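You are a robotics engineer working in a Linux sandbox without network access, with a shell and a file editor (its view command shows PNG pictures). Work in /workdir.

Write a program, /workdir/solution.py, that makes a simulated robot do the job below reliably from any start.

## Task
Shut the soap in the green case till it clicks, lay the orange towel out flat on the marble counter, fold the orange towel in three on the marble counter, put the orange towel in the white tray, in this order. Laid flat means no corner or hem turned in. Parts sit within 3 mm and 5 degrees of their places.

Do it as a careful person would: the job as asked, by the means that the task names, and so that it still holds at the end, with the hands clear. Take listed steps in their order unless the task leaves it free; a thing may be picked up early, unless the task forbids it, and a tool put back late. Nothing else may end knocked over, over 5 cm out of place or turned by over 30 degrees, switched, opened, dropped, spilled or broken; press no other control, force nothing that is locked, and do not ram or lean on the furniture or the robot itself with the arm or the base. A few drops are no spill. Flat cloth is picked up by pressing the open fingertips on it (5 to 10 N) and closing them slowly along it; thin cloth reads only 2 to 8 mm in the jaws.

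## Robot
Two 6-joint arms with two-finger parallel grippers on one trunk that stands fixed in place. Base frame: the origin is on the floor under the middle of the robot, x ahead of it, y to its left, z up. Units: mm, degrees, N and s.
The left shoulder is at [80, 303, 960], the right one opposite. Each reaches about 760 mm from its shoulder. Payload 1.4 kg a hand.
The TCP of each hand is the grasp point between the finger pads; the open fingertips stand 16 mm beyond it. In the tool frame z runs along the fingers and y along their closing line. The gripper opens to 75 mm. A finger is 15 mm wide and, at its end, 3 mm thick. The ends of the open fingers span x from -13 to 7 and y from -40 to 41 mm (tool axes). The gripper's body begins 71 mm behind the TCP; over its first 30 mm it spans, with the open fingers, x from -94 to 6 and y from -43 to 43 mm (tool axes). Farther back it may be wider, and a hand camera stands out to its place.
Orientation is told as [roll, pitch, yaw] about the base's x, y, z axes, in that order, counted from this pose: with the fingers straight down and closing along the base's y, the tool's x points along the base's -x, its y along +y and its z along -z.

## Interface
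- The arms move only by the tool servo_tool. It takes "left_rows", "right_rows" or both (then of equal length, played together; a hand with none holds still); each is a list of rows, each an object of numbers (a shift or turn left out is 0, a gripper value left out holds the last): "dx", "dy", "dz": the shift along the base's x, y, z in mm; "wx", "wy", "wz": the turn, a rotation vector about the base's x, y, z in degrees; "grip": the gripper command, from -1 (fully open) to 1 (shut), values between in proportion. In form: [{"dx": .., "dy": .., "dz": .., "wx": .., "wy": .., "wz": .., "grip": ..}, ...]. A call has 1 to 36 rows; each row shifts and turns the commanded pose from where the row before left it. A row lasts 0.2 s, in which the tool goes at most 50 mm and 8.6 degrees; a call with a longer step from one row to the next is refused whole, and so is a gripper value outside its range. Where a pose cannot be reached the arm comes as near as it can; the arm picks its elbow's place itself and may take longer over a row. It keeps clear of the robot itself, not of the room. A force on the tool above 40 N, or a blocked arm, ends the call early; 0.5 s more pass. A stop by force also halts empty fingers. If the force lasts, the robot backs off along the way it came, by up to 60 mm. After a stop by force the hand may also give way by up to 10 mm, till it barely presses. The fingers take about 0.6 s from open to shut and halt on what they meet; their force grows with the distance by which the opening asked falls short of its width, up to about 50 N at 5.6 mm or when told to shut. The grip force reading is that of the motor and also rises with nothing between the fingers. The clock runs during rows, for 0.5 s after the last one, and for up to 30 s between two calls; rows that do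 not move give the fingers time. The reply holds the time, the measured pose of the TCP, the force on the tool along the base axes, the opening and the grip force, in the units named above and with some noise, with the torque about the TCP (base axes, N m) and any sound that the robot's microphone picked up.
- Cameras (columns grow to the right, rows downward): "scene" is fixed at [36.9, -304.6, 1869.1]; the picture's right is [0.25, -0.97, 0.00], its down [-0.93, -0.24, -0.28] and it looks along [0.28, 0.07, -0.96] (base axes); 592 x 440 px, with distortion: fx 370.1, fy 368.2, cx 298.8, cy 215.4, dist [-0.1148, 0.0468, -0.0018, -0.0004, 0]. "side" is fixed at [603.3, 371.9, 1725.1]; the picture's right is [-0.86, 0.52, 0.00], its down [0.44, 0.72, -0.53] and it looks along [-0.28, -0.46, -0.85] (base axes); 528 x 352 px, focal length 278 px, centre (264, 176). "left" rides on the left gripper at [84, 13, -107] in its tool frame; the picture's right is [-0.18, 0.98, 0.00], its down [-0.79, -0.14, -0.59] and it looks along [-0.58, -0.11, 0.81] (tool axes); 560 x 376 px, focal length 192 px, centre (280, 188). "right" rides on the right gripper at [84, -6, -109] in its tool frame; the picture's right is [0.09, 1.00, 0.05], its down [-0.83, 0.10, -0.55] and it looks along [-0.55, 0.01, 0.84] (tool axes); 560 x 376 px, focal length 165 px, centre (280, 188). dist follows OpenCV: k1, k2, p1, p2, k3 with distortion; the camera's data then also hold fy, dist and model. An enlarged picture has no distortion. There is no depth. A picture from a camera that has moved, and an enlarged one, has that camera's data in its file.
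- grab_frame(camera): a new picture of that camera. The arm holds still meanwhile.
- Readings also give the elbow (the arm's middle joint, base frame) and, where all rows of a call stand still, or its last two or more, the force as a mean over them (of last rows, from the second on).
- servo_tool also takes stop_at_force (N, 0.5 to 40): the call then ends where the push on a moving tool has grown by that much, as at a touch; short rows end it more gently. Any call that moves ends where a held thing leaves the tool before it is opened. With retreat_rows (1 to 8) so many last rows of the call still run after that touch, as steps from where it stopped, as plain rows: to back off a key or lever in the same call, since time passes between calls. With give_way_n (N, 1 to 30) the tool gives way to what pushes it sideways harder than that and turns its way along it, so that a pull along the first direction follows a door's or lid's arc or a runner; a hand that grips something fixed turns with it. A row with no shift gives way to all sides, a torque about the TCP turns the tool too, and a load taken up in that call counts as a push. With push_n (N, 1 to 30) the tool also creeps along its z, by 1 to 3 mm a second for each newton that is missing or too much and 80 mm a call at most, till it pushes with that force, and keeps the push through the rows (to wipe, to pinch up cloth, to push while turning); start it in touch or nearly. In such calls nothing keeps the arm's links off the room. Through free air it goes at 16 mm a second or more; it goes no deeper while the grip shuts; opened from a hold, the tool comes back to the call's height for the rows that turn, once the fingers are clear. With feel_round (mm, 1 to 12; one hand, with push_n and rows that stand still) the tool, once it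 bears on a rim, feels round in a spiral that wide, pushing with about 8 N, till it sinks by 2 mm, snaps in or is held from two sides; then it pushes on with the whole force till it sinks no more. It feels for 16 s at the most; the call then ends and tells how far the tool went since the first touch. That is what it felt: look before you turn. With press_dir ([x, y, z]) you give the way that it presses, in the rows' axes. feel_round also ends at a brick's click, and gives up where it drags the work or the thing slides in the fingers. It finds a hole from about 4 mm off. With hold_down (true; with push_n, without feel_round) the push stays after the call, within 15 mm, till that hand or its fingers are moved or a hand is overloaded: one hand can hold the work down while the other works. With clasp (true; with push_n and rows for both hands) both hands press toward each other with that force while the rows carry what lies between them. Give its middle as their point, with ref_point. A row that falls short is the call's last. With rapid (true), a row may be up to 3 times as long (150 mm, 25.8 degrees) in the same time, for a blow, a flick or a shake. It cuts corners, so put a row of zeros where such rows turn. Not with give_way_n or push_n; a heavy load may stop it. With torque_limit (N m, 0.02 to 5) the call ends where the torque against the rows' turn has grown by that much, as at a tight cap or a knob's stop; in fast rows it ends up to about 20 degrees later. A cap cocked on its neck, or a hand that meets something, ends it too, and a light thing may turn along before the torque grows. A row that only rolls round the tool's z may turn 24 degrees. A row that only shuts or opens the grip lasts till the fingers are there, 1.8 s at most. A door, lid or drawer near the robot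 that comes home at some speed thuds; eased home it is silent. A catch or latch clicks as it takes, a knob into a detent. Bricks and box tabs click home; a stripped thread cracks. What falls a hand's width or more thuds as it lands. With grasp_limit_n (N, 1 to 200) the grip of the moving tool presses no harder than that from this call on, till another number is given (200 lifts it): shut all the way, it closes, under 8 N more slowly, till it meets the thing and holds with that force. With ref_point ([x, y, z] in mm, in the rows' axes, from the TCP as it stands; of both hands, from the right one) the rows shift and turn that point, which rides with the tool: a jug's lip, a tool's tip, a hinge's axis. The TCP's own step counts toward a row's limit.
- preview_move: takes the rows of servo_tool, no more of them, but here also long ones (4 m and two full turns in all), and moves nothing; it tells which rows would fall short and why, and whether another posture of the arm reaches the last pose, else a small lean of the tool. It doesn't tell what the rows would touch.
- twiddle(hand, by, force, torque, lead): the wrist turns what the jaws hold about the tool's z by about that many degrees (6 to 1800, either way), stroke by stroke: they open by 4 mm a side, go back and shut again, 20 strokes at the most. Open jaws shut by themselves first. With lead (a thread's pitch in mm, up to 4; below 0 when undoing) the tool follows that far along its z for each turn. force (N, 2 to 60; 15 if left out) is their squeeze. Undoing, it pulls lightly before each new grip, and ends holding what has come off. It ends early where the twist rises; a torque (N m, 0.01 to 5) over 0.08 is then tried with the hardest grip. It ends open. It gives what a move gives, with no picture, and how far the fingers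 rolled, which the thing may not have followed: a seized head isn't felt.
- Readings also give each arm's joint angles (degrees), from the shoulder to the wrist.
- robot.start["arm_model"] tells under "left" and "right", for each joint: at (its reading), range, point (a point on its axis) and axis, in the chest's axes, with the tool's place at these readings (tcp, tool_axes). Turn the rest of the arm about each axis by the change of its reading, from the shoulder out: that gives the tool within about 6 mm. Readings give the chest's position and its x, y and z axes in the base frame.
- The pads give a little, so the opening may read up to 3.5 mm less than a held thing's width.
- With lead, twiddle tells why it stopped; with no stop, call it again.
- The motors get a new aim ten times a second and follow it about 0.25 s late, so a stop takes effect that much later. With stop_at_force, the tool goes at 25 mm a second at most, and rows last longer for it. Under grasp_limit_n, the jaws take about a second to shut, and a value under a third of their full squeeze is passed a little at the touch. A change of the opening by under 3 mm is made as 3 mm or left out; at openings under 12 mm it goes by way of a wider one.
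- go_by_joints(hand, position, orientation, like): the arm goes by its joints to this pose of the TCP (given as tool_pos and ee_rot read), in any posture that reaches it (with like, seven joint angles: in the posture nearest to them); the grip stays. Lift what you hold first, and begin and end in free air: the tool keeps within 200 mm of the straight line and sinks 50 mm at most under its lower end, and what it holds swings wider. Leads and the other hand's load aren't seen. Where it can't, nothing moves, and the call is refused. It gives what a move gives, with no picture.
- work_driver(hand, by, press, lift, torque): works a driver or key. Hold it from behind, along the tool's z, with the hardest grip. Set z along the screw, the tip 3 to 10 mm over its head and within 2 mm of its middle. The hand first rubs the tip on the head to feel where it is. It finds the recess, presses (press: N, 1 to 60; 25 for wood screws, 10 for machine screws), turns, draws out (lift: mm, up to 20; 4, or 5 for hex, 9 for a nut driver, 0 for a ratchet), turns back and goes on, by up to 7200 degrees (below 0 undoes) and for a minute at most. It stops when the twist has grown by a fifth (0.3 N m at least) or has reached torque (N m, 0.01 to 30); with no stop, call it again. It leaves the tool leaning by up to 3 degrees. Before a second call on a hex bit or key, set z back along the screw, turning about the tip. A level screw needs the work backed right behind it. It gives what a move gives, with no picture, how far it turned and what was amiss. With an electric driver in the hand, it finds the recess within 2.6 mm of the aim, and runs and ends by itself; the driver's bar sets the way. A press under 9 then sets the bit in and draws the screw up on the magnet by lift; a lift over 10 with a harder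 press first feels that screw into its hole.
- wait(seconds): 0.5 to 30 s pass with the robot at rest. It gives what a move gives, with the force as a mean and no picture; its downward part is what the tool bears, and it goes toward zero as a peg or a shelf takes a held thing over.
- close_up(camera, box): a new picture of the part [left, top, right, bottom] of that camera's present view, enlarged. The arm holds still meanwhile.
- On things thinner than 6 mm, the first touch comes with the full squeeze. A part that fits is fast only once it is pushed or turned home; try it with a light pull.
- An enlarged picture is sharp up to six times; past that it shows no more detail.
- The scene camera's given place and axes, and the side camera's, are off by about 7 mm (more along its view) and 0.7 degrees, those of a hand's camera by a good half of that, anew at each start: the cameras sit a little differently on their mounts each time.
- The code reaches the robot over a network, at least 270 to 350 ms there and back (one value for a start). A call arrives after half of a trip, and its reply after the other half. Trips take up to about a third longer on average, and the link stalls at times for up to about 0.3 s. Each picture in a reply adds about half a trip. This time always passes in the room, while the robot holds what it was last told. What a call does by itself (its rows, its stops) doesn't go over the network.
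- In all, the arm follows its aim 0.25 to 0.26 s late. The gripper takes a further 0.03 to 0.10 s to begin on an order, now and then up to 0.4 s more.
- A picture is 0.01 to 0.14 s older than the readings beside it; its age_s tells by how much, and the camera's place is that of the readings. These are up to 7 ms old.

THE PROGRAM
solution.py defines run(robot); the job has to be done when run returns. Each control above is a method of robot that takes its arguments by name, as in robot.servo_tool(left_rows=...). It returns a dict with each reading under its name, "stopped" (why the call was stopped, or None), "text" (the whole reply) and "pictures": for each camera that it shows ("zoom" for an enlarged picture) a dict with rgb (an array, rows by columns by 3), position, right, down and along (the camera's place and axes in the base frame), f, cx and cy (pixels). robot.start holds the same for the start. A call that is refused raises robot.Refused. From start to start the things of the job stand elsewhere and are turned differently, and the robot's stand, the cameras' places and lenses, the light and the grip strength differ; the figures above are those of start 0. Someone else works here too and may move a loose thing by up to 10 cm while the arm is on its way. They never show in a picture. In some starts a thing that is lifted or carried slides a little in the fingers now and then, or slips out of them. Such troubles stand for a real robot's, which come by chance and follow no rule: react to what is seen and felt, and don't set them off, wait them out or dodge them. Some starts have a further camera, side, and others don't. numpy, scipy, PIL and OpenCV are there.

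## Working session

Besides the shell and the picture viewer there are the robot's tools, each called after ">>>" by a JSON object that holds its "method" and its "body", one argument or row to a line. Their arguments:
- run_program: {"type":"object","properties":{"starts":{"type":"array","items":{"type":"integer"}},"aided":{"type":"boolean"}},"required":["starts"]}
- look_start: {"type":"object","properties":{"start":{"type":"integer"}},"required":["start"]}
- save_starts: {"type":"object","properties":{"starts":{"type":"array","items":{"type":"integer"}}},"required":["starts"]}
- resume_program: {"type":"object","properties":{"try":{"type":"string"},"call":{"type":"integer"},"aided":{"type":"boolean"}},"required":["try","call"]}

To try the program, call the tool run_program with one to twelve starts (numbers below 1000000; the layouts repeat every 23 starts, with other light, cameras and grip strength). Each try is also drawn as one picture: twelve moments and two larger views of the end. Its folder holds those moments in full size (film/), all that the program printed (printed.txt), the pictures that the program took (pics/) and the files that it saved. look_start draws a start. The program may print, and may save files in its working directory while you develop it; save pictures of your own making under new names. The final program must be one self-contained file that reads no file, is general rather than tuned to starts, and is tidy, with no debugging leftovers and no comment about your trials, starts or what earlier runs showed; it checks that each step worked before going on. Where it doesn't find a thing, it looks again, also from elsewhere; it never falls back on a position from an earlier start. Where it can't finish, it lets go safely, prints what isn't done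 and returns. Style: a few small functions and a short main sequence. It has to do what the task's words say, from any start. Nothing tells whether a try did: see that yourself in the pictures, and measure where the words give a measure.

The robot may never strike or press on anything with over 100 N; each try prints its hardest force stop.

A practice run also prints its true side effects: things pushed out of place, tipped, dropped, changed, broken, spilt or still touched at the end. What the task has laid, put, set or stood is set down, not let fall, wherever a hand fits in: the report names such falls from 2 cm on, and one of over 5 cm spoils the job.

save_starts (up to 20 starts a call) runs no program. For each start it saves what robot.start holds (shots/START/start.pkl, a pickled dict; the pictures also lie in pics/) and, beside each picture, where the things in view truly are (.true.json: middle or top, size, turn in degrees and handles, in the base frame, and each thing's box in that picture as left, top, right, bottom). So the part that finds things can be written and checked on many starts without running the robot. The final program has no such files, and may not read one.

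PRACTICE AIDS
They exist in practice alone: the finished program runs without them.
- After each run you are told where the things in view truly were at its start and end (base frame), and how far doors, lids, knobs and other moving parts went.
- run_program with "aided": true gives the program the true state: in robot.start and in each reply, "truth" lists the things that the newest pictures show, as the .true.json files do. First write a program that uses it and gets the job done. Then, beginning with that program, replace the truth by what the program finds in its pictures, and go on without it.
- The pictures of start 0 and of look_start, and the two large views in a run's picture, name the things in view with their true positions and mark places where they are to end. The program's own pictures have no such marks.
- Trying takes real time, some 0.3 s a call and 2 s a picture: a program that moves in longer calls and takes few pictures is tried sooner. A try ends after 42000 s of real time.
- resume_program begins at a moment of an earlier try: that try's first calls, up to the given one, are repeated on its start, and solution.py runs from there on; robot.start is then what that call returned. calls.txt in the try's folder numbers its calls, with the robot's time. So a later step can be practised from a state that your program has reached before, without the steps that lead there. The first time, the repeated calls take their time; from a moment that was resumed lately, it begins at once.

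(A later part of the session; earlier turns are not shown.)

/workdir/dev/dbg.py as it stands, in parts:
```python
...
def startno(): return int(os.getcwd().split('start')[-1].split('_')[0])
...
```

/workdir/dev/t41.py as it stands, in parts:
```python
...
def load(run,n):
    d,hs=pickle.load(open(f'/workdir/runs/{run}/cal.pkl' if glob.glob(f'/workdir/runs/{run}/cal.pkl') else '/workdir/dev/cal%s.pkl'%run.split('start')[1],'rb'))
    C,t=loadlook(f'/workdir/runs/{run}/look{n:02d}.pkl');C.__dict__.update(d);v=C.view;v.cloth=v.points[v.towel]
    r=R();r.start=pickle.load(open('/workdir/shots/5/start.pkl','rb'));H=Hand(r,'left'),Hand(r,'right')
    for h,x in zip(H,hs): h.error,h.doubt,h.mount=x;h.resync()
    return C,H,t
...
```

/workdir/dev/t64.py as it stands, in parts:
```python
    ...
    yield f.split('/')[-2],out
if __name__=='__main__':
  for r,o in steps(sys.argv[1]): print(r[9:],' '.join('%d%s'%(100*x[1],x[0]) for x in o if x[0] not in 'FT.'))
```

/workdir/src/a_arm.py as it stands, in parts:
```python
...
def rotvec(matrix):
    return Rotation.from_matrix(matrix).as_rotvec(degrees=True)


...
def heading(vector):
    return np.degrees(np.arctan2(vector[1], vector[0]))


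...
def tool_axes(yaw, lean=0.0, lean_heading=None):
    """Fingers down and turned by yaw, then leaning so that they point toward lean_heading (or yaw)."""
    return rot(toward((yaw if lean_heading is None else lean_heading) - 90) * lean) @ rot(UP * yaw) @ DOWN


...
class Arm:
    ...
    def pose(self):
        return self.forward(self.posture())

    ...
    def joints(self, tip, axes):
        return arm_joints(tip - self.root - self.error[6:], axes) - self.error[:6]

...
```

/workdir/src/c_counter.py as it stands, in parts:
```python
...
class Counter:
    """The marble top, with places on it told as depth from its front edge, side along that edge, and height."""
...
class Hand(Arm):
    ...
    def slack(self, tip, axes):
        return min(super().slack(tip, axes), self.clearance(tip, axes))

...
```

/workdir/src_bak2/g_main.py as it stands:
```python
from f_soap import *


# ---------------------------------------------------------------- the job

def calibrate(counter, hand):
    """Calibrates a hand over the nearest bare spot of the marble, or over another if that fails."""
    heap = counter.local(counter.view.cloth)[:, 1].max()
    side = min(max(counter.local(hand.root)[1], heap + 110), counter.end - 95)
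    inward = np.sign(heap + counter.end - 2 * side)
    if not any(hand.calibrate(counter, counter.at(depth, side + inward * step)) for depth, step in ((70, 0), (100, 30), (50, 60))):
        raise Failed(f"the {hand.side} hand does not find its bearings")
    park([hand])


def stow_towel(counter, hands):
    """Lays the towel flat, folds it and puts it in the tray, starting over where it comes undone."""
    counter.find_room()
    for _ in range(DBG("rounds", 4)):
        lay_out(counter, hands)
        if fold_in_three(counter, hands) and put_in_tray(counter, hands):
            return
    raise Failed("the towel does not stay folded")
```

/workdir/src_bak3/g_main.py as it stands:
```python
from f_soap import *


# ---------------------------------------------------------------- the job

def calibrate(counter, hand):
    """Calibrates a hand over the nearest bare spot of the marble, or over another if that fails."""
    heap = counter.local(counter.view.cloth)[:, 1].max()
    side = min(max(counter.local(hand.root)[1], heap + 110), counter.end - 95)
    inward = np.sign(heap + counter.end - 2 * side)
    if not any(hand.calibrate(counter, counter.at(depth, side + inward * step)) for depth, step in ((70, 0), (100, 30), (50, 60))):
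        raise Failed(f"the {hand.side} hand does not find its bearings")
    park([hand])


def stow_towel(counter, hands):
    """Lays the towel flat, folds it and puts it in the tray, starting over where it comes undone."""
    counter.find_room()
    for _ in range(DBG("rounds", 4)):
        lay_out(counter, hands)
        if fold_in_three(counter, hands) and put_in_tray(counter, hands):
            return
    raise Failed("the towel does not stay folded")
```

```bash
cd /workdir && cat dev/x_stack.py dev/h_tray.py dev/strip.sh dev/st.py dev/tw.sh; ls runs | tail -20
```

```text
import e_fold
from e_fold import *
FR=[]
def shot(h): 
    c=h.picture(np.array([[0,-110,-40],[0,110,-40],[0,0,130],[70,0,40.]]),5);FR.append(cv2.resize(c['rgb'][::-1,::-1,::-1],(330,220),interpolation=cv2.INTER_AREA))
def move_stack(counter, plan, shape, goal):
    plan=plan._replace(tip=plan.tip+(60-shape.deep/2+68+3)*toward(shape.yaw))
    hand, away = plan.hand, toward(shape.yaw + plan.turn)
    first, last = (tool_axes(plan.yaw + turn, plan.lean) for turn in (0, plan.turn))
    def go(tip, axes, speed): return hand.line(tip, hand.leaning(tip, axes), speed)
    if pinch(counter, plan) and hand.width() > 7:
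        shot(hand)
        rows = go(plan.tip + 50 * toward(shape.yaw) + 110 * UP, first, 150)
        rows += go(plan.tip + 90 * toward(shape.yaw) + 265 * UP, first, 150) + go(goal + 20 * away + 265 * UP, last, 150)
        hand.play(rows)
        for i,(along, height, speed) in enumerate(DBG('path',None)):
            hand.play(go(goal + along * away + height * UP, last, speed));p,R=hand.pose()
            print('  at',round((p-goal)@away),round(p[2]-goal[2]),'tilt',round(np.degrees(np.arcsin(R[:,2]@away))),end=';')
            if i>0: shot(hand)
        rows = hand.line(hand.goal[0] - 25 * away + 6 * UP, rot(np.cross(away, UP) * 12) @ last, speed=15)
        hand.play([row | grip_row(width) for row, width in zip(rows, np.linspace(14, 72, len(rows)))]);shot(hand)
    hand.play([grip_row(72)] + hand.rise(hand.goal[0][2] + 90))
    cv2.imwrite('strip.png',np.vstack([np.hstack(FR[i:i+6]) for i in range(0,len(FR),6)]))
e_fold.move_stack=move_stack

def trial(counter,hands,n):
    for _ in range(n):
        shape, (goal, yaw) = rectangle(counter), find_tray(counter)
        DBG("look", counter)
        if not plan_stack(hands, shape, goal, yaw):
            goal, yaw = counter.at(130, counter.end - 80), counter.yaw
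        plan = plan_stack(hands, shape, goal, yaw)
        if not plan: break
        move_stack(counter, plan, shape, goal)
        counter.look()
    DBG("look", counter)
import sys; sys.path[:0]=['/workdir/dev','/workdir/src']
from g_main import *
from hooks import wrap,S
import pickle,dbg
def setup(robot):
    H=Hand(robot,'left'),Hand(robot,'right');together(H,[[grip_row(75)]]*2)
    if robot.start['time_s']>5:
        d,hs=pickle.load(open('/workdir/dev/cal%d.pkl'%dbg.startno(),'rb'));C=Counter.__new__(Counter);C.__dict__.update(d,robot=robot,hands=H)
        for h,x in zip(H,hs): h.error,h.doubt,h.mount=x;h.resync()
        C.look();S['C']=C;H[0].post=H[1].post=C.find_post()
        return C,H
    C=S['C']=Counter(robot,H)
    for h in H: calibrate(C,h)
    pickle.dump(({k:v for k,v in C.__dict__.items() if k not in('robot','hands','view')},[(h.error,h.doubt,h.mount) for h in H]),open('cal.pkl','wb'))
    print('room',C.end.round(),C.middle.round(),C.far.round(),'robot',C.local(np.zeros(3)))
    return C,H
@wrap
def run(robot):
    C,H=setup(robot)
    S['say']=str(put_in_tray(C,H))
#!/bin/bash
cd /workdir; W=400 CO=1 dev/tw.sh $1; python dev/st.py "$1*"; python - $1 <<'F'
import cv2,sys,glob,numpy as np
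a=cv2.imread(glob.glob(f'/workdir/runs/{sys.argv[1]}*/strip.png')[0]);b=cv2.imread('/workdir/v/a.png');a=cv2.resize(a,None,fx=.6,fy=.6,interpolation=cv2.INTER_AREA);h=max(len(a),len(b))
cv2.imwrite('/workdir/v/a.png',np.hstack([np.pad(x,((0,h-len(x)),(0,0),(0,0))) for x in (a,b)]))
F
import cv2,re,sys,glob,numpy as np
# st.py RUNGLOB[:k] ... : the last k looks, cropped
ims=[]
for a in sys.argv[1:]:
  g,k=(a+':99').split(':')[:2]
  for d in sorted(glob.glob('/workdir/runs/'+g)):
    for x in re.findall(r'LOOK d(\d+)',open(d+'/log.txt').read())[-int(k):]:
        i=cv2.imread(f'{d}/d{int(x):02d}.png')[50:390,170:430];i=cv2.resize(i,None,fx=.75,fy=.75,interpolation=cv2.INTER_AREA);cv2.putText(i,d[14:].replace('start',''),(3,14),0,.5,(255,0,0),1);ims.append(i)
n=min(len(ims),10);ims+=[ims[0]*0]*(-len(ims)%n);cv2.imwrite('/workdir/v/a.png',np.vstack([np.hstack(ims[i:i+n]) for i in range(0,len(ims),n)]))
#!/bin/bash
# one line per look: tw.sh RUN [start]
for d in /workdir/runs/$1_start${2:-*}; do echo "== ${d##*/}"; grep -vE "^  \||^mount|^  File|^    |^Traceback" $d/log.txt | sed -n '/^room/p;/^LOOK/,$p' | sed -E 's/err \[[^]]*\] [-0-9.]+//; s/pinch left at/L/; s/pinch right at/R/; s/yaw /y/; s/lean /l/; s/stopped: stopped in row [0-9]+//; s/; the command.*//' | ( [ -z "$CO" ] && sed -E 's/\[\[.*\]\]//' || cat ) | tr '\n' ' ' | sed -E 's/LOOK /\n/g; s/ +/ /g; s/\.0\b//g; s/\[ /[/g; s/\. / /g; s/,//g; s/\.\]/]/g' | cut -c1-${W:-230} | head -${N:-40}; echo; done
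053_start3
053_start7
054_start10
054_start14
054_start15
054_start18
054_start3
054_start45
055_start45
056_start45
057_start45
058_start45
059_start115
059_start116
059_start117
059_start120
059_start121
059_start123
059_start124
059_start126
```

```bash
cd /workdir && W=260 dev/tw.sh 059 121; W=260 N=16 dev/tw.sh 059 126
```

```text
== 059_start121
room 161 -69 240 robot [-217.8 26.4 -765 ] 
d36 266s 0.35 220x156 g31 r0.70 0.35 R [30 -357] y-69 l0 c3 34 w 4.6 
d37 308s 0.48 162x319 g51 r0.58 0.48 L [69 131] y-79 l0 c3 35 w 8.4 R [82 -200] y-80 l0 c1 33 w 4.2 
d38 369s 0.55 149x371 g18 r0.19 0.54 pair [376 1] pair [356 11] L [108 80] y-21 l0 c0 26 w 4.6 R [247 -214] y-69 l0 c1 33 w 6.1 
d39 429s 0.86 211x386 g6 r0.46 0.84 smooth 55 R [156 -171] y21 l5 c2 67 slid [-19.3 -0.3 8.8] 
d40 452s 1.01 243x388 g2 r0.04 1 ns R [10 139] y-1 l0 c0 26 w 6.1 stopped: ["right hand out of reach approached as far as the arm can: row 19 (row 19: the arm would meet the robot's body; short by 10 mm and 2 degrees)"] stopped: ["right hand out of reach appro
d41 482s 0.76 238x296 g30 r0.48 0.75 
d42 482s 0.76 238x296 g30 r0.48 0.75 pair [360 42] pair [358 20] pair [361 84] R [204 -206] y123 l0 c2 44 w 4.6 
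d43 528s 0.61 190x324 g68 r0.07 0.6 pair [391 0] L [105 145] y-73 l0 c2 37 (left hand): the held thing left the tool w 4.2 ns R [46 -188] y35 l0 c3 23 w 4.2 
d44 579s 0.78 222x326 g43 r0.21 0.77 pair [376 43] pair [356 0] ns L [21 123] y-28 l0 c2 27 w 7.6 ns R [22 -193] y46 l0 c3 23 w 4.2 
d45 636s 0.89 235x350 g32 r0.20 0.87 pair [373 1] ns L [12 139] y-17 l0 c2 38 w 8.4 ns R [12 -180] y20 l0 c3 23 w 6.1 
d46 698s 0.90 232x359 g31 r0.10 0.88 pair [402 67] pair [372 27] pair [365 1] ns L [29 151] y-42 l0 c2 31 w 4.6 ns R [9 -170] y13 l0 c3 23 w 5.7 
d47 760s 0.98 242x377 g6 r0.05 0.96 smooth 9 L [201 117] y-28 l5 c1 66 slid [-12.3 2.3 7.9] 
d48 784s 1.00 244x381 g5 r0.04 0.99 ns R [17 142] y-1 l0 c2 24 w 4.6 stopped: ["right hand out of reach approached as far as the arm can: row 19 (row 19: the arm would meet the robot's body; short by 8 mm and 2 degrees)"] stopped: ["right hand out of reach app
d49 813s 0.79 240x303 g30 r0.48 0.78 
d50 813s 0.79 240x303 g31 r0.47 0.78 pair [360 49] pair [373 33] pair [362 87] L [148 92] y-86 l0 c1 44 w 3.4 (left hand): the held thing left the tool 
d51 855s 0.79 240x305 g22 r0.48 0.78 pair [385 44] pair [361 27] pair [362 85] ns R [22 -193] y46 l0 c3 25 (right hand): the held thing left the tool w 4.9 
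d52 902s 0.46 154x290 g43 r0.42 0.45 pair [353 3] L [107 133] y-44 l0 c3 34 w 7.2 R [50 -170] y38 l0 c2 64 w 4.2 
d53 964s 0.60 185x320 g48 r0.33 0.6 R [188 -201] y124 l0 c1 44 w 4.9 
d54 1012s 0.51 148x350 g38 r0.17 0.5 pair [380 1] L [112 136] y-43 l0 c1 31 (left hand): the held thing left the tool w 6.8 R [112 -198] y48 l0 c0 23 w 4.9 
d55 1073s 0.55 144x362 g20 r0.25 0.54 R [100 -192] y120 l0 c3 65 w 8.7 
d56 1118s 0.41 111x381 g28 r0.25 0.41 pair [387 31] pair [354 5] pair [393 5] pair [382 15] L [168 132] y41 l0 c3 44 w 4.6 R [161 -185] y-32 l0 c2 53 w 8.7 
d57 1179s 0.48 120x401 g22 r0.18 0.47 pair [356 7] pair [372 14] L [122 66] y-11 l0 c3 53 w 8 R [216 -242] y-42 l0 c2 48 w 7.6 
d58 1242s 0.59 148x374 g14 r0.15 0.59 pair [382 3] pair [397 39] pair [386 52] pair [355 2] L [131 147] y-60 l0 c0 36 w 2.7 R [118 -180] y61 l0 c1 27 w 4.9 
d59 1310s 0.59 162x368 g42 r0.21 0.59 L [151 -7] y14 l0 c0 50 w 4.6 
d60 1360s 0.46 149x308 g53 r0.47 0.46 L [101 188] y-86 l0 c0 25 w 7.2 R [107 -144] y-62 l0 c1 37 w 6.5 
d61 1426s 0.38 138x323 g45 r0.43 0.38 R [89 -165] y16 l0 c2 20 w 4.9 
d62 1465s 0.37 109x341 g25 r0.39 0.37 pair [362 12] L [95 141] y-45 l0 c2 31 w 6.5 R [166 -159] y-28 l0 c3 26 w 6.8 
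d63 1524s 0.45 165x338 g39 r0.21 0.46 pair [375 2] L [233 134] y86 l0 c2 44 w 4.2 R [208 -186] y26 l0 c3 20 w 9.9 stopped: ["right hand out of reach approached as far as the arm can: row 1 (row 1: the arm can't take that pose from this posture; short by 0 mm a
d64 1574s 0.45 167x331 g45 r0.24 0.46 R [101 -217] y65 l0 c0 27 w 6.5 
d65 1619s 0.37 113x333 g36 r0.38 0.37 pair [386 16] L [100 139] y-64 l0 c0 39 w 8 R [140 -189] y-32 l0 c1 25 w 7.6 
d66 1683s 0.57 178x346 g32 r0.42 0.57 pair [379 4] L [214 130] y84 l0 c0 38 w 4.2 R [215 -196] y-86 l0 c1 22 w 8.4 
d67 1737s 1.00 240x386 g4 r0.10 0.97 ns R [25 136] y4 l0 c3 25 w 4.2 
d68 1769s 0.76 237x297 g19 r0.44 0.74 L [144 98] y41 l0 c0 34 w 3.4 
d69 1795s 0.70 245x265 g5 r0.31 0.68 ns R [49 -206] y10 l0 c2 12 w 6.5 
d70 1823s 0.44 237x176 g33 r0.28 0.44 R [149 -143] y-26 l0 c1 27 w 4.2 
d71 1850s 0.37 251x138 g7 r0.13 0.37 tray [174.6 436.6 25 ] 4.25 0.038 L [82 -30] y-81 l0 c3 60 w 11 tray [174.6 436.6 25 ] 4.25 0.024 
d72 1890s 0.35 236x134 g18 r0.24 0.33 ns L [121 440] y87 l0 c3 28 w 16 tray [172.1 436.5 25 ] 4.25 0.024 
d73 1922s 0.34 235x133 g15 r0.22 0.33 

== 059_start126
room 27 -203 232 robot [-227.3 -14.9 -765 ] 
d19 216s 0.35 221x156 g27 r0.50 0.35 R [43 -488] y17 l0 c3 36 w 3.1 (right hand): the held thing left the tool 
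d20 252s 0.36 222x159 g28 r0.47 0.36 R [40 -494] y25 l0 c3 35 w 4 
d21 297s 0.59 152x375 g34 r0.20 0.56 pair [341 11] L [108 -23] y-69 l0 c3 33 w 5.6 ns R [20 -322] y-15 l0 c2 33 w 4.3 
d22 357s 0.79 201x366 g25 r0.27 0.75 pair [403 66] pair [385 0] pair [372 3] L [146 -42] y53 l0 c0 27 w 7.4 R [149 -360] y-61 l0 c1 32 w 5 
d23 428s 0.91 220x393 g8 r0.09 0.87 pair [391 1] L [202 -36] y38 l0 c0 28 w 7.8 R [207 -380] y-43 l0 c1 32 w 4.7 
d24 497s 0.86 212x384 g13 r0.13 0.83 pair [393 1] pair [382 2] ns L [74 -25] y-63 l0 c3 34 w 5.3 ns stopped: ["right hand out of reach approached as far as the arm can: row 1 (row 1: the arm would meet the robot's body; short by 6 mm and 0 degrees)"] stopped: 
d25 546s 0.88 214x391 g6 r0.08 0.83 pair [390 2] L [205 -29] y-142 l0 c0 28 w 7.8 R [209 -377] y-42 l0 c1 33 w 2.8 
d26 617s 0.87 215x386 g14 r0.09 0.83 pair [392 2] pair [374 3] ns L [66 -26] y-54 l0 c3 33 w 5.3 ns stopped: ["right hand out of reach approached as far as the arm can: row 1 (row 1: the arm would meet the robot's body; short by 3 mm and 0 degrees)"] stopped: 
d27 665s 0.87 215x387 g14 r0.09 0.83 pair [386 2] L [203 -40] y37 l0 c0 18 w 8.1 R [207 -381] y-43 l0 c1 32 w 4.7 
d28 729s 0.90 218x388 g9 r0.10 0.86 pair [394 1] pair [384 2] ns L [69 -22] y-63 l0 c3 34 w 5.3 ns stopped: ["right hand out of reach approached as far as the arm can: row 2 (row 2: the arm would meet the robot's body; short by 17 mm and 0 degrees)"] stopped: 
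d29 777s 0.89 219x387 g11 r0.08 0.84 pair [388 1] L [203 -40] y47 l0 c0 16 w 7.8 R [214 -379] y-52 l0 c1 34 w 5.9 
d30 846s 0.91 218x396 g7 r0.09 0.87 pair [390 1] L [203 -42] y47 l0 c0 11 w 7.8 R [209 -386] y-43 l0 c1 32 w 4.7 
d31 909s 0.88 211x395 g9 r0.09 0.84 pair [384 2] L [207 -40] y48 l0 c0 14 w 7.8 R [206 -383] y-43 l0 c1 33 w 4.3 
d32 972s 0.87 209x391 g8 r0.09 0.83 pair [392 1] pair [379 2] ns L [72 -25] y-53 l0 c3 34 w 5 ns stopped: ["right hand out of reach approached as far as the arm can: row 2 (row 2: the arm would meet the robot's body; short by 16 mm and 0 degrees)"] stopped: ["
d33 1025s 0.86 211x388 g8 r0.08 0.82 pair [385 1] L [204 -42] y47 l0 c0 9 w 7.1 R [207 -380] y-43 l0 c1 32 w 4.3 
```

```bash
cd /workdir && cat dev/looks.py dev/pick.py; python dev/looks.py 059 200 121; nproc; free -g | head -2
```

```text
import sys,glob,cv2,numpy as np,re
# looks.py RUN width : one row per start of the 'look' drawings
rows=[];w=int(sys.argv[2])
for d in sorted(glob.glob(f'/workdir/runs/{sys.argv[1]}_start*'),key=lambda s:int(s.split('start')[1])):
    if len(sys.argv)>3 and d.split('start')[1] not in sys.argv[3].split(','): continue
    ims=[cv2.imread(f'{d}/d{int(n):02d}.png')[40:400,20:580] for n in re.findall(r'LOOK d(\d+)',open(d+'/log.txt').read())]
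    ims=[cv2.resize(i,(w,w*360//560),interpolation=cv2.INTER_AREA) for i in ims]
    if ims: cv2.putText(ims[0],d.split('start')[1],(3,18),0,.6,(255,0,0),2);rows.append(ims)
n=min(max(map(len,rows)),2000//w);out=[]
for r in rows:
    r=r+[r[0]*0]*(-len(r)%n);out+=[np.hstack(r[i:i+n]) for i in range(0,len(r),n)]
cv2.imwrite('/workdir/v/a.png',np.vstack(out))
import sys,cv2,numpy as np,glob
# pick.py height cols files...
h=int(sys.argv[1]);c=int(sys.argv[2]);ims=[cv2.imread(f) for a in sys.argv[3:] for f in sorted(glob.glob(a))];ims=[cv2.resize(i,(i.shape[1]*h//i.shape[0],h),interpolation=cv2.INTER_AREA) for i in ims]
rows=[np.hstack(ims[i:i+c]) for i in range(0,len(ims),c)];w=max(r.shape[1] for r in rows)
cv2.imwrite('/workdir/v/a.png',np.vstack([np.pad(r,((0,0),(0,w-r.shape[1]),(0,0))) for r in rows]))
2
               total        used        free      shared  buff/cache   available
Mem:               3           0           3           0           0           3
```

```bash
cd /workdir && cat dev/t63.py; python dev/t63.py 2>&1 | tail -30 | cut -c1-220; ls start0/pics; python - <<'F'
import pickle
d=pickle.load(open('/workdir/shots/0/start.pkl','rb'))
print(d.keys());print(d['arm_model']['right'])
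F
```

```text
import re,glob,sys,numpy as np
for f in sorted(glob.glob('/workdir/runs/%s*/short.txt'%sys.argv[1])):
    seen=set()
    for blk in open(f).read().split('time_s')[1:]:
        m=re.search(r'(left|right) hand out of reach.*?\((row.*)\)',blk)
        if not m or 'short by 0.0 mm' in m[2]: continue
        g=lambda k:re.search(m[1]+'_'+k+r': (\[.*?\])',blk)[1]
        key=tuple(np.round(np.array(eval(g('tool_pos')))/25))
        if key in seen: continue
        seen.add(key);print(f[14:26],m[1],g('tool_pos'),g('ee_rot'),g('joint angles'),m[2][:110])
Traceback (most recent call last):
  File "/workdir/dev/t63.py", line 2, in <module>
    for f in sorted(glob.glob('/workdir/runs/%s*/short.txt'%sys.argv[1])):
                                                            ~~~~~~~~^^^
IndexError: list index out of range
000_left.json
000_left.png
000_right.json
000_right.png
000_scene.json
000_scene.png
000_side.json
000_side.png
dict_keys(['stopped', 'text', 'time_s', 'left_tool_pos', 'left_ee_rot', 'left_contact_force', 'left_torque', 'left_gripper_width', 'left_grasp_force', 'left_joint angles', 'left_elbow', 'right_tool_pos', 'right_ee_rot', 'right_contact_force', 'right_torque', 'right_gripper_width', 'right_grasp_force', 'right_joint angles', 'right_elbow', 'chest position', 'chest axes', 'pictures', 'arm_model'])
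{'at': [-1.61, -8.33, 0.0, 100.51, 87.09, 89.52, -2.21], 'range': [[-148.0, 173.0], [-88.0, 118.0], [0.0, 0.0], [2.0, 175.0], [-88.0, 88.0], [2.0, 178.0], [-118.0, 118.0]], 'point': [[60.0, -300.0, -40.9], [80.0, -300.5, 0.0], [80.0, -300.5, 0.0], [41.8, -299.5, 261.2], [288.8, -306.4, 311.8], [329.2, -307.6, 238.4], [290.2, -306.2, 202.6]], 'axis': [[0.0, 0.0, 1.0], [0.0281, 0.9996, 0.0], [0.0, 0.0, 0.0], [0.0281, 0.9996, 0.0], [0.0281, 0.9996, 0.0], [-0.9995, 0.0281, -0.0127], [0.013, 0.0081, -0.9999]], 'slides': [False, False, False, False, False, False, False], 'tcp': [247.9, -305.6, 71.0], 'tool_axes': [[-0.9999, -0.0104, -0.0131], [-0.0105, 0.9999, 0.0079], [0.013, 0.0081, -0.9999]]}
```

View /workdir/start0/pics/000_side.png

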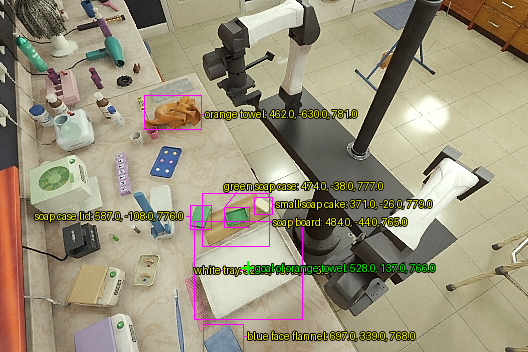

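```bash
cd /workdir && python dev/t63.py 05 2>&1 | cut -c1-200 | tail -24
cat > solution.py <<'F'
import sys; sys.path[:0]=['/workdir/dev','/workdir/src']
from g_main import *
import pickle,time
def run(robot):
    out=[];rng=np.random.default_rng(0)
    for side in('right',):
        h=Arm(robot,side);p0,R0=h.pose();tcp0=p0-TIP*R0[:,2]
        for i in range(4):
            tip=np.array([[230,0,780],[200,-300,780],[260,100,800],[150,-450,800]][i],float);R=tool_axes([0,-110,0,0][i])
            step=np.r_[tip-TIP*R[:,2]-tcp0,rotvec(R@R0.T)]
            t=time.time();r=robot.preview_move(**{side+'_rows':[dict(zip(("dx","dy","dz","wx","wy","wz"),map(float,step)))]})
            print(time.time()-t,list(r.keys()),r['text'][:500])
F
```

```text
053_start27/ right [511.8, -549.7, 1236.2] [-43.7, -50.6, 28.2] [-27.8, 33.7, 0.0, 17.2, 66.5, 85.7, -31.9] row 1: the arm can't take that pose from this posture; short by 26.0 mm and 5.0 degrees
053_start27/ right [521.9, -549.9, 1217.3] [48.5, 10.9, -127.1] [-34.9, 36.3, 0.0, 17.6, 76.9, 84.5, 99.6] row 18: the arm can't take that pose from this posture; short by 11.0 mm and 3.0 degrees
053_start27/ right [391.9, -624.8, 961.3] [-3.2, -2.9, 43.7] [-39.9, 45.2, 0.0, 45.4, 85.8, 87.4, -83.5] row 24: joint 4 at its end (1 is at the shoulder); short by 9.0 mm and 3.0 degrees
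053_start7/s left [393.9, 27.5, 1057.8] [12.0, -11.4, -88.4] [43.5, 34.6, 0.0, 40.9, 88.1, 90.6, -43.8] row 1: joint 4 at its end (1 is at the shoulder); short by 4.0 mm and 2.0 degrees
053_start7/s right [527.5, -180.8, 819.9] [54.0, -30.0, 26.3] [-0.7, 80.2, 0.0, 24.9, 86.6, 31.3, -49.2] row 3: joint 4 at its end (1 is at the shoulder); short by 10.0 mm and 0.0 degrees
053_start7/s right [515.1, -114.6, 835.6] [-12.5, -24.3, -43.5] [26.5, 71.1, 0.0, 25.9, 87.3, 116.8, 73.7] row 3: joint 4 at its end (1 is at the shoulder); short by 14.0 mm and 1.0 degrees
054_start3/s right [303.7, -339.2, 774.6] [0.3, -13.8, -4.7] [-9.3, 12.6, 0.0, 143.4, 10.2, 88.6, -4.4] row 2: the arm would meet the robot's body; short by 5.0 mm and 0.0 degrees
059_start115 right [539.0, -523.7, 1000.5] [14.5, 5.7, -130.6] [-30.7, 50.2, 0.0, 30.5, 84.0, 87.0, 101.1] row 1: joint 4 at its end (1 is at the shoulder); short by 7.0 mm and 2.0 degrees
059_start115 right [543.8, -361.6, 806.3] [34.5, -33.9, 27.7] [-18.4, 75.8, 0.0, 29.5, 82.1, 43.6, -60.0] row 2: the arm can't take that pose from this posture; short by 16.0 mm and 3.0 degrees
059_start115 right [551.2, -377.4, 818.6] [24.0, -35.5, 39.8] [-18.2, 74.9, 0.0, 26.0, 84.0, 48.3, -67.7] row 3: joint 4 at its end (1 is at the shoulder); short by 10.0 mm and 1.0 degrees
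059_start121 right [233.0, -35.4, 816.2] [51.2, -3.2, -1.6] [32.9, 17.5, 0.0, 152.1, -26.5, 51.5, 46.3] row 19: the arm would meet the robot's body; short by 10.0 mm and 2.0 degrees
059_start126 right [238.2, -361.7, 819.1] [3.1, -1.1, -116.6] [-31.8, -8.6, 0.0, 152.0, 33.4, 90.8, 84.7] row 1: the arm would meet the robot's body; short by 6.0 mm and 0.0 degrees
059_start126 right [239.6, -365.1, 818.1] [2.4, -1.6, -117.1] [-31.9, -7.1, 0.0, 151.0, 33.6, 91.4, 85.2] row 1: the arm would meet the robot's body; short by 3.0 mm and 0.0 degrees
059_start126 right [242.7, -363.7, 812.5] [1.1, -1.9, -116.9] [-30.7, -4.3, 0.0, 150.1, 33.0, 91.8, 86.1] row 2: the arm would meet the robot's body; short by 16.0 mm and 0.0 degrees
059_start126 right [245.4, -357.8, 812.2] [2.7, -1.9, -115.3] [-28.9, -5.6, 0.0, 151.5, 31.4, 91.7, 86.4] row 2: the arm would meet the robot's body; short by 15.0 mm and 0.0 degrees
```

>>> {"method": "run_program", "body": {
  "starts": [1],
  "aided": true
}}

```text
start 1: the program ran to its end; ended at 2 s after 4 calls; force stops 0; side effects: none; picture: runs/060_start1/film.png
truly, at the start (base frame, mm): green soap case middle [397.0, 104.0, 773.0], turned 7.0 degrees; small soap cake middle [306.0, 69.0, 775.0], turned 83.0 degrees; soap case lid middle [517.0, 72.0, 772.0], turned -123.0 degrees; orange towel middle [493.0, -447.0, 776.0], its own corners [[440.0, -370.0, 761.0], [573.0, -432.0, 761.0], [657.0, -418.0, 764.0], [407.0, -536.0, 764.0]], 33% lying open; marble counter top [404.0, 146.0, 758.0], turned -84.0 degrees; white tray top [416.0, 310.0, 762.0], turned 5.0 degrees; white tray middle [416.0, 310.0, 770.0], turned 5.0 degrees; tablet middle [540.0, -227.0, 764.0], turned -32.0 degrees; tablet middle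 [564.0, -189.0, 764.0], turned -32.0 degrees; blue face flannel middle [534.0, 552.0, 763.0], its own corners [[514.0, 460.0, 761.0], [515.0, 462.0, 766.0], [483.0, 626.0, 766.0], [480.0, 626.0, 761.0]], 56% lying open; tablet counting tray middle [581.0, -199.0, 763.0], turned -122.0 degrees; tablet middle [574.0, -248.0, 764.0], turned -32.0 degrees; tablet middle [588.0, -151.0, 764.0], turned -32.0 degrees; tablet middle [598.0, -210.0, 764.0], turned -32.0 degrees; soap board middle [406.0, 117.0, 761.0], turned 1.0 degrees; comb middle [588.0, 367.0, 760.0], turned -86.0 degrees
truly, at the end (base frame, mm): green soap case middle [397.0, 104.0, 773.0], turned 7.0 degrees; small soap cake middle [306.0, 69.0, 775.0], turned 83.0 degrees; soap case lid middle [517.0, 72.0, 772.0], turned -123.0 degrees; orange towel middle [493.0, -447.0, 776.0], its own corners [[440.0, -370.0, 761.0], [573.0, -432.0, 761.0], [657.0, -418.0, 764.0], [407.0, -536.0, 764.0]], 33% lying open; marble counter top [404.0, 146.0, 758.0], turned -84.0 degrees; white tray top [416.0, 310.0, 762.0], turned 5.0 degrees; white tray middle [416.0, 310.0, 770.0], turned 5.0 degrees; tablet middle [540.0, -227.0, 764.0], turned -32.0 degrees; tablet middle [564.0, -189.0, 764.0], turned -32.0 degrees; blue face flannel middle [534.0, 552.0, 763.0], its own corners [[514.0, 460.0, 761.0], [515.0, 462.0, 766.0], [483.0, 626.0, 766.0], [480.0, 626.0, 761.0]], 56% lying open; tablet counting tray middle [581.0, -199.0, 763.0], turned -122.0 degrees; tablet middle [574.0, -248.0, 764.0], turned -32.0 degrees; tablet middle [588.0, -151.0, 764.0], turned -32.0 degrees; tablet middle [598.0, -210.0, 764.0], turned -32.0 degrees; soap board middle [406.0, 117.0, 761.0], turned 1.0 degrees; comb middle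 [588.0, 367.0, 760.0], turned -86.0 degrees
0.20085883140563965 ['stopped', 'text', 'every row is in reach', 'truth', 'pictures'] every row is in reach
0.28199028968811035 ['stopped', 'text', 'right hand would fall short', 'truth', 'pictures'] right hand would fall short: row 1 (row 1: the arm would meet the robot's body; short by 46.0 mm and 20.0 degrees; no clear posture reaches the last pose from here)
0.2721848487854004 ['stopped', 'text', 'every row is in reach', 'truth', 'pictures'] every row is in reach
0.2731928825378418 ['stopped', 'text', 'right hand would fall short', 'truth', 'pictures'] right hand would fall short: row 1 (row 1: the arm would meet the robot's body; short by 172.0 mm and 1.0 degrees; no clear posture reaches the last pose from here)
```

```bash
cd /workdir && cat > solution.py <<'F'
import sys; sys.path[:0]=['/workdir/dev','/workdir/src']
from g_main import *
import pickle,time,dbg
def run(robot):
    out=[];rng=np.random.default_rng(dbg.startno());side=['right','left'][dbg.startno()%2]
    h=Arm(robot,side);p0,R0=h.pose();K=("dx","dy","dz","wx","wy","wz")
    while len(out)<1500:
        tip=np.array([rng.uniform(170,340),rng.uniform(-600,250)*(1 if side=='right' else -1),rng.choice([rng.uniform(750,850),rng.uniform(750,1050)])])
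        R=tool_axes(heading(tip-h.root)+rng.uniform(-112,112),rng.choice([0,rng.uniform(0,20),rng.uniform(0,60)]),rng.uniform(0,360))
        if h.slack(tip,R)<1: continue
        q=h.joints(tip,R);mid=tip+[60,0,0];mid[2]=max(tip[2],960);Rm=tool_axes(heading(tip-h.root)-q[5]*0)
        rows=[];a,A=p0-TIP*R0[:,2],R0
        for b,B in((mid,Rm),(tip,R)):
            b=b-TIP*B[:,2];rows.append(dict(zip(K,map(float,np.r_[b-a,rotvec(B@A.T)]))));a,A=b,B
        try: r=robot.preview_move(**{side+'_rows':rows})
        except robot.Refused as e: continue
        out.append((side,tip,R,q,r['text']))
    pickle.dump(out,open('body.pkl','wb'))
F
```

```text
(no output)
```

>>> {"method": "run_program", "body": {
  "starts": [1,2],
  "aided": true
}}

```text
start 1: the program ran to its end; ended at 565 s after 1500 calls; force stops 0; side effects: none; picture: runs/061_start1/film.png
truly, at the start (base frame, mm): green soap case middle [397.0, 104.0, 773.0], turned 7.0 degrees; small soap cake middle [306.0, 69.0, 775.0], turned 83.0 degrees; soap case lid middle [517.0, 72.0, 772.0], turned -123.0 degrees; orange towel middle [493.0, -447.0, 776.0], its own corners [[440.0, -370.0, 761.0], [573.0, -432.0, 761.0], [657.0, -418.0, 764.0], [407.0, -536.0, 764.0]], 33% lying open; marble counter top [404.0, 146.0, 758.0], turned -84.0 degrees; white tray top [416.0, 310.0, 762.0], turned 5.0 degrees; white tray middle [416.0, 310.0, 770.0], turned 5.0 degrees; tablet middle [540.0, -227.0, 764.0], turned -32.0 degrees; tablet middle [564.0, -189.0, 764.0], turned -32.0 degrees; blue face flannel middle [534.0, 552.0, 763.0], its own corners [[514.0, 460.0, 761.0], [515.0, 462.0, 766.0], [483.0, 626.0, 766.0], [480.0, 626.0, 761.0]], 56% lying open; tablet counting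 tray middle [581.0, -199.0, 763.0], turned -122.0 degrees; tablet middle [574.0, -248.0, 764.0], turned -32.0 degrees; tablet middle [588.0, -151.0, 764.0], turned -32.0 degrees; tablet middle [598.0, -210.0, 764.0], turned -32.0 degrees; soap board middle [406.0, 117.0, 761.0], turned 1.0 degrees; comb middle [588.0, 367.0, 760.0], turned -86.0 degrees
truly, at the end (base frame, mm): green soap case middle [397.0, 104.0, 773.0], turned 7.0 degrees; small soap cake middle [306.0, 69.0, 775.0], turned 83.0 degrees; soap case lid middle [517.0, 72.0, 772.0], turned -123.0 degrees; orange towel middle [493.0, -447.0, 776.0], its own corners [[440.0, -370.0, 761.0], [573.0, -432.0, 761.0], [657.0, -418.0, 764.0], [407.0, -536.0, 764.0]], 33% lying open; marble counter top [404.0, 146.0, 758.0], turned -84.0 degrees; white tray top [416.0, 310.0, 762.0], turned 5.0 degrees; white tray middle [416.0, 310.0, 770.0], turned 5.0 degrees; tablet middle [540.0, -227.0, 764.0], turned -32.0 degrees; tablet middle [564.0, -189.0, 764.0], turned -32.0 degrees; blue face flannel middle [534.0, 552.0, 763.0], its own corners [[514.0, 460.0, 761.0], [515.0, 462.0, 766.0], [483.0, 626.0, 766.0], [480.0, 626.0, 761.0]], 56% lying open; tablet counting tray middle [581.0, -199.0, 763.0], turned -122.0 degrees; tablet middle [574.0, -248.0, 764.0], turned -32.0 degrees; tablet middle [588.0, -151.0, 764.0], turned -32.0 degrees; tablet middle [598.0, -210.0, 764.0], turned -32.0 degrees; soap board middle [406.0, 117.0, 761.0], turned 1.0 degrees; comb middle [588.0, 367.0, 760.0], turned -86.0 degrees

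start 2: the program ran to its end; ended at 486 s after 1500 calls; force stops 0; side effects: none; picture: runs/061_start2/film.png
truly, at the start (base frame, mm): green soap case middle [408.0, 227.0, 780.0], turned -20.0 degrees; small soap cake middle [329.0, 234.0, 781.0], turned -12.0 degrees; soap case lid middle [497.0, 213.0, 780.0], turned -7.0 degrees; orange towel middle [452.0, -304.0, 783.0], its own corners [[411.0, -213.0, 767.0], [531.0, -300.0, 767.0], [613.0, -312.0, 772.0], [331.0, -389.0, 767.0]], 36% lying open; marble counter top [416.0, 264.0, 765.0], turned -87.0 degrees; white tray top [418.0, 451.0, 768.0], turned 3.0 degrees; white tray middle [418.0, 451.0, 777.0], turned 3.0 degrees; tablet middle [571.0, -156.0, 771.0], turned 10.0 degrees; soap board middle [426.0, 216.0, 767.0], turned -11.0 degrees; tablet counting tray middle [583.0, -108.0, 769.0], turned -80.0 degrees; tablet middle [603.0, -105.0, 771.0], turned 10.0 degrees; tablet middle [610.0, -149.0, 771.0], turned 10.0 degrees; blue face flannel middle [567.0, 662.0, 770.0], its own corners [[542.0, 572.0, 767.0], [543.0, 573.0, 773.0], [520.0, 739.0, 773.0], [516.0, 739.0, 767.0]], 56% lying open; medicine cup middle [594.0, -257.0, 785.0], turned 3.0 degrees; top tablet drawer middle [393.0, 478.0, 582.0], slid to 42.6 (shut 0.0, open 380.0); comb middle [623.0, 479.0, 767.0], turned -89.0 degrees
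truly, at the end (base frame, mm): green soap case middle [408.0, 227.0, 780.0], turned -20.0 degrees; small soap cake middle [329.0, 234.0, 781.0], turned -12.0 degrees; soap case lid middle [497.0, 213.0, 780.0], turned -7.0 degrees; orange towel middle [452.0, -304.0, 783.0], its own corners [[411.0, -213.0, 767.0], [531.0, -300.0, 767.0], [613.0, -312.0, 772.0], [331.0, -389.0, 767.0]], 36% lying open; marble counter top [416.0, 264.0, 765.0], turned -87.0 degrees; white tray top [418.0, 451.0, 768.0], turned 3.0 degrees; white tray middle [418.0, 451.0, 777.0], turned 3.0 degrees; tablet middle [571.0, -156.0, 771.0], turned 10.0 degrees; soap board middle [426.0, 216.0, 767.0], turned -11.0 degrees; tablet counting tray middle [583.0, -108.0, 769.0], turned -80.0 degrees; tablet middle [603.0, -105.0, 771.0], turned 10.0 degrees; tablet middle [610.0, -149.0, 771.0], turned 10.0 degrees; blue face flannel middle [567.0, 662.0, 770.0], its own corners [[542.0, 572.0, 767.0], [543.0, 573.0, 773.0], [520.0, 739.0, 773.0], [516.0, 739.0, 767.0]], 56% lying open; medicine cup middle [594.0, -257.0, 785.0], turned 3.0 degrees; top tablet drawer middle [393.0, 478.0, 582.0], slid to 42.6 (shut 0.0, open 380.0); comb middle [623.0, 479.0, 767.0], turned -89.0 degrees
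truly, parts that move: top tablet drawer slides from 0 (shut) to 380 (open) mm: 42.6 at the start, 42.6 to 42.6 on the way, 42.6 at the end
```

```bash
cd /workdir && cat > dev/t70.py <<'F'
import sys; sys.path[:0]=['/workdir/dev','/workdir/src']
from a_arm import *
import pickle,re,collections
import matplotlib;matplotlib.use('Agg');import matplotlib.pyplot as plt
F
python -c "import matplotlib" 2>&1; cat > dev/t70.py <<'F'
import sys; sys.path[:0]=['/workdir/dev','/workdir/src']
from a_arm import *
import pickle,re,collections
D=sum((pickle.load(open(f'/workdir/runs/061_start{i}/body.pkl','rb')) for i in(1,2)),[])
if __name__=='__main__':
  print(collections.Counter(re.sub(r'[\d.]+ (mm|deg)','',d[4])[5:150] for d in D).most_common(12))
  im=np.full((900,1800,3),255,'u1')
  for s,tip,R,q,t in D:
    bad="row 2: the arm would meet" in t; ok='every row' in t
    if not(bad or ok): continue
    c=(0,0,255) if bad else (0,160,0);sg=1 if s=='right' else -1
    for k,p in enumerate([tip,tip+R@[-44,0,-110],tip+R@[-44,0,-182],tip+R@[84,0,-123]]):
        cv2.circle(im,(int(k*450+p[0]),int(450-(p[2]-720))),2,c,-1)
        if p[2]<960: cv2.circle(im,(int(k*450+p[0]),int(580-sg*p[1]/2)),2,c,-1)
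  cv2.imwrite('/workdir/v/a.png',im)
F
python dev/t70.py
```

```text
Traceback (most recent call last):
  File "<string>", line 1, in <module>
    import matplotlib
ModuleNotFoundError: No module named 'matplotlib'
[(' row is in reach', 1918), (' hand would fall short: row 1, 2 (row 1: joint 4 at its end (1 is at the shoulder); short by  and rees; another posture of the arm reaches the la', 193), (" hand would fall short: row 2 (row 2: the arm would meet the robot's body; short by  and rees; no clear posture reaches the last pose from here)", 106), ('hand would fall short: row 1, 2 (row 1: the arm would meet the other arm; short by  and rees; no clear posture reaches the last pose from here; i', 101), (' hand would fall short: row 1 (row 1: joint 4 at its end (1 is at the shoulder); short by  and rees; another posture of the arm reaches the last ', 80), (" hand would fall short: row 2 (row 2: the arm would meet the robot's body; short by  and rees; no clear posture reaches the last pose from here; ", 80), ("hand would fall short: row 2 (row 2: the arm would meet the robot's body; short by  and rees; no clear posture reaches the last pose from here)", 72), ('hand would fall short: row 1, 2 (row 1: joint 4 at its end (1 is at the shoulder); short by  and rees; no clear posture reaches the last pose fro', 66), ("hand would fall short: row 2 (row 2: the arm would meet the robot's body; short by  and rees; no clear posture reaches the last pose from here; i", 65), ('hand would fall short: row 1, 2 (row 1: joint 4 at its end (1 is at the shoulder); short by  and rees; another posture of the arm reaches the las', 64), ('hand would fall short: row 1 (row 1: joint 4 at its end (1 is at the shoulder); short by  and rees; another posture of the arm reaches the last p', 62), (' hand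 would fall short: row 1, 2 (row 1: joint 4 at its end (1 is at the shoulder); short by  and rees; no clear posture reaches the last pose fr', 62)]
```

View /workdir/v/a.png

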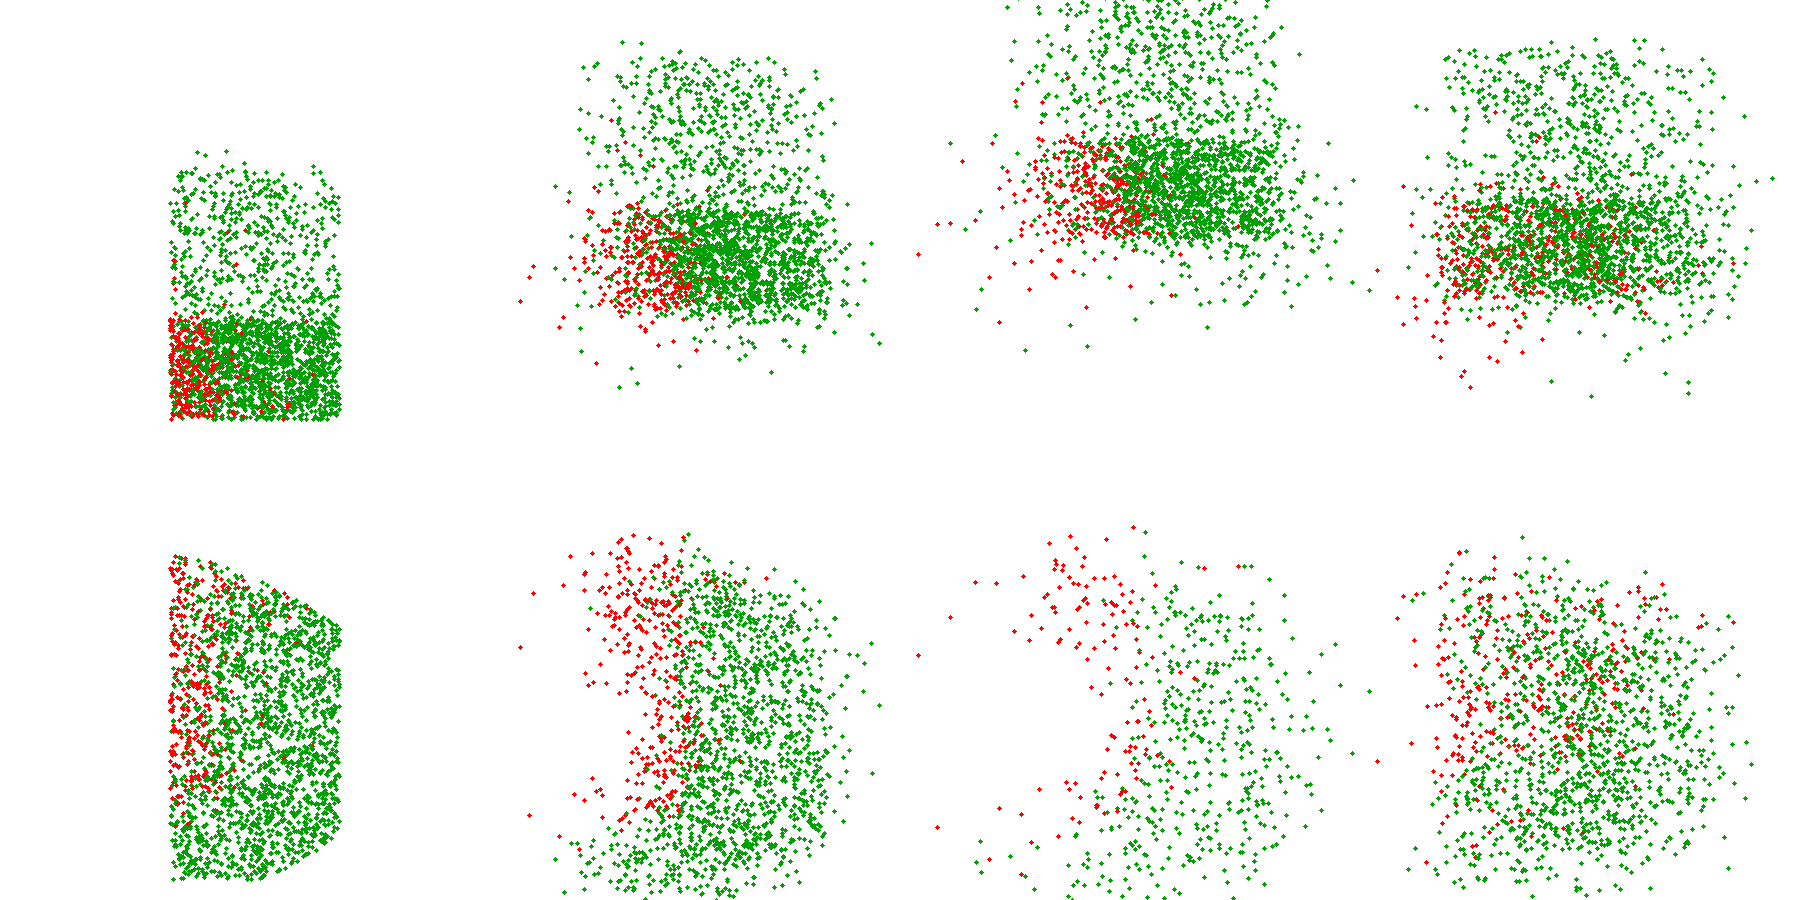

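```bash
cd /workdir && cat > dev/t71.py <<'F'
from t70 import *
from scipy.optimize import minimize
np.set_printoptions(suppress=True,precision=0,linewidth=200)
X=[(s,tip,R,q,"row 2: the arm would meet the robot" in t,t) for s,tip,R,q,t in D if "row 2: the arm would meet the robot" in t or 'every row' in t]
T=np.array([x[1] for x in X]);R=np.array([x[2] for x in X]);Q=np.array([x[3] for x in X]);B=np.array([x[4] for x in X])
def gap(p):
    xm,ym,z0,z1=p[:4];sp=p[4:].reshape(-1,3)
    P=T[:,None]+np.einsum('nij,kj->nki',R,np.c_[sp[:,0],0*sp[:,0],sp[:,1]])
    d=np.linalg.norm(P-np.clip(P,[-200,-ym,z0],[xm,ym,z1]),axis=-1)-sp[:,2]
    return d
def loss(p):
    g=gap(p).min(1);return np.minimum(np.logaddexp(0,np.where(B,g,-g)/3),5).sum()+1e-3*((p-p0)**2).sum()
for sp in ([-44,-115,65,-44,-190,60,84,-123,45,0,-50,50],[-44,-115,65,-44,-190,60,84,-123,45]):
  p0=np.array([160,400,870,895]+sp,float)
  r=minimize(loss,p0,method='Powell');r=minimize(loss,r.x,method='Nelder-Mead',options=dict(maxiter=8000,adaptive=True));g=gap(r.x).min(1)
  print(r.x,r.fun,B.sum(),'miss',[(B&(g>m)).sum() for m in(0,5,10,15)],'false',[(~B&(g<-m)).sum() for m in(0,5,10)])
  if len(sp)>9:
   for i in np.flatnonzero(B&(g>8)): print(X[i][0],T[i],Q[i],gap(r.x)[i],X[i][5][80:110])
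F
cd dev; python t71.py
```

```text
[ 148.  410.  870.  848.  -38.  -89.   88.  -44. -190.   60.   81. -148.   35.  -17.  -29.   62.] 196.9664718030511 327 miss [np.int64(40), np.int64(19), np.int64(12), np.int64(8)] false [np.int64(35), np.int64(9), np.int64(4)]
left [187. 421. 968.] [ -8. -67. 152.  54.  47.  -8.] [101. 183. 115.  88.] hort by 22.0 mm and 22.0 degre
left [190. 473. 805.] [ 42.   4. 139.  39.  -1. -80.] [ 10. 114. 123.  17.] hort by 3.0 mm and 2.0 degrees
left [222. 270. 802.] [ -0. -13. 155.  28.  -5.  18.] [ 18. 108.  53.  25.] hort by 52.0 mm and 9.0 degree
left [206. 433. 813.] [ 46.   4. 137.  41.   5.  40.] [ 17. 124.  92.  11.] hort by 9.0 mm and 2.0 degrees
left [246. 262. 940.] [-55. -55. 155.  44.  46.  -1.] [ 82. 165.  94.  82.] hort by 22.0 mm and 17.0 degre
right [ 224. -287.  866.] [  6. -15. 140.  50.  -4. -12.] [ 65. 174. 122.  41.] short by 7.0 mm and 1.0 degree
right [ 175. -150.  892.] [ 33. -27. 144.  45.  21.   2.] [ 57. 172. 114.  23.] short by 13.0 mm and 4.0 degre
right [ 175. -297.  910.] [-21. -37. 142.  75.   0. -80.] [ 65. 193. 179.  33.] short by 9.0 mm and 11.0 degre
right [ 213. -348.  796.] [-20.  -0. 147.  33.   0. -11.] [ 17. 112.  61.  21.] short by 23.0 mm and 2.0 degre
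right [ 236. -191.  906.] [ 54. -39. 151.  37. -30. -18.] [ 69. 166.  81.  59.] short by 18.0 mm and 9.0 degre
right [ 214. -300.  778.] [ -5.  -1. 153.  25.   5.   2.] [13. 96. 38. 29.] short by 61.0 mm and 2.0 degre
right [ 201. -270.  837.] [  9. -11. 145.  46.   0. -12.] [ 32. 143. 102.  11.] short by 34.0 mm and 4.0 degre
right [ 209. -310.  813.] [-10. -17. 155.  33.   6.   5.] [ 14. 114.  62.  12.] short by 63.0 mm and 5.0 degre
[ 131.  401.  870.  845.  -33.  -70.  100.  -47. -186.   67.   89. -154.   44.] 240.93494015137895 327 miss [np.int64(46), np.int64(25), np.int64(17), np.int64(8)] false [np.int64(41), np.int64(19), np.int64(5)]
```

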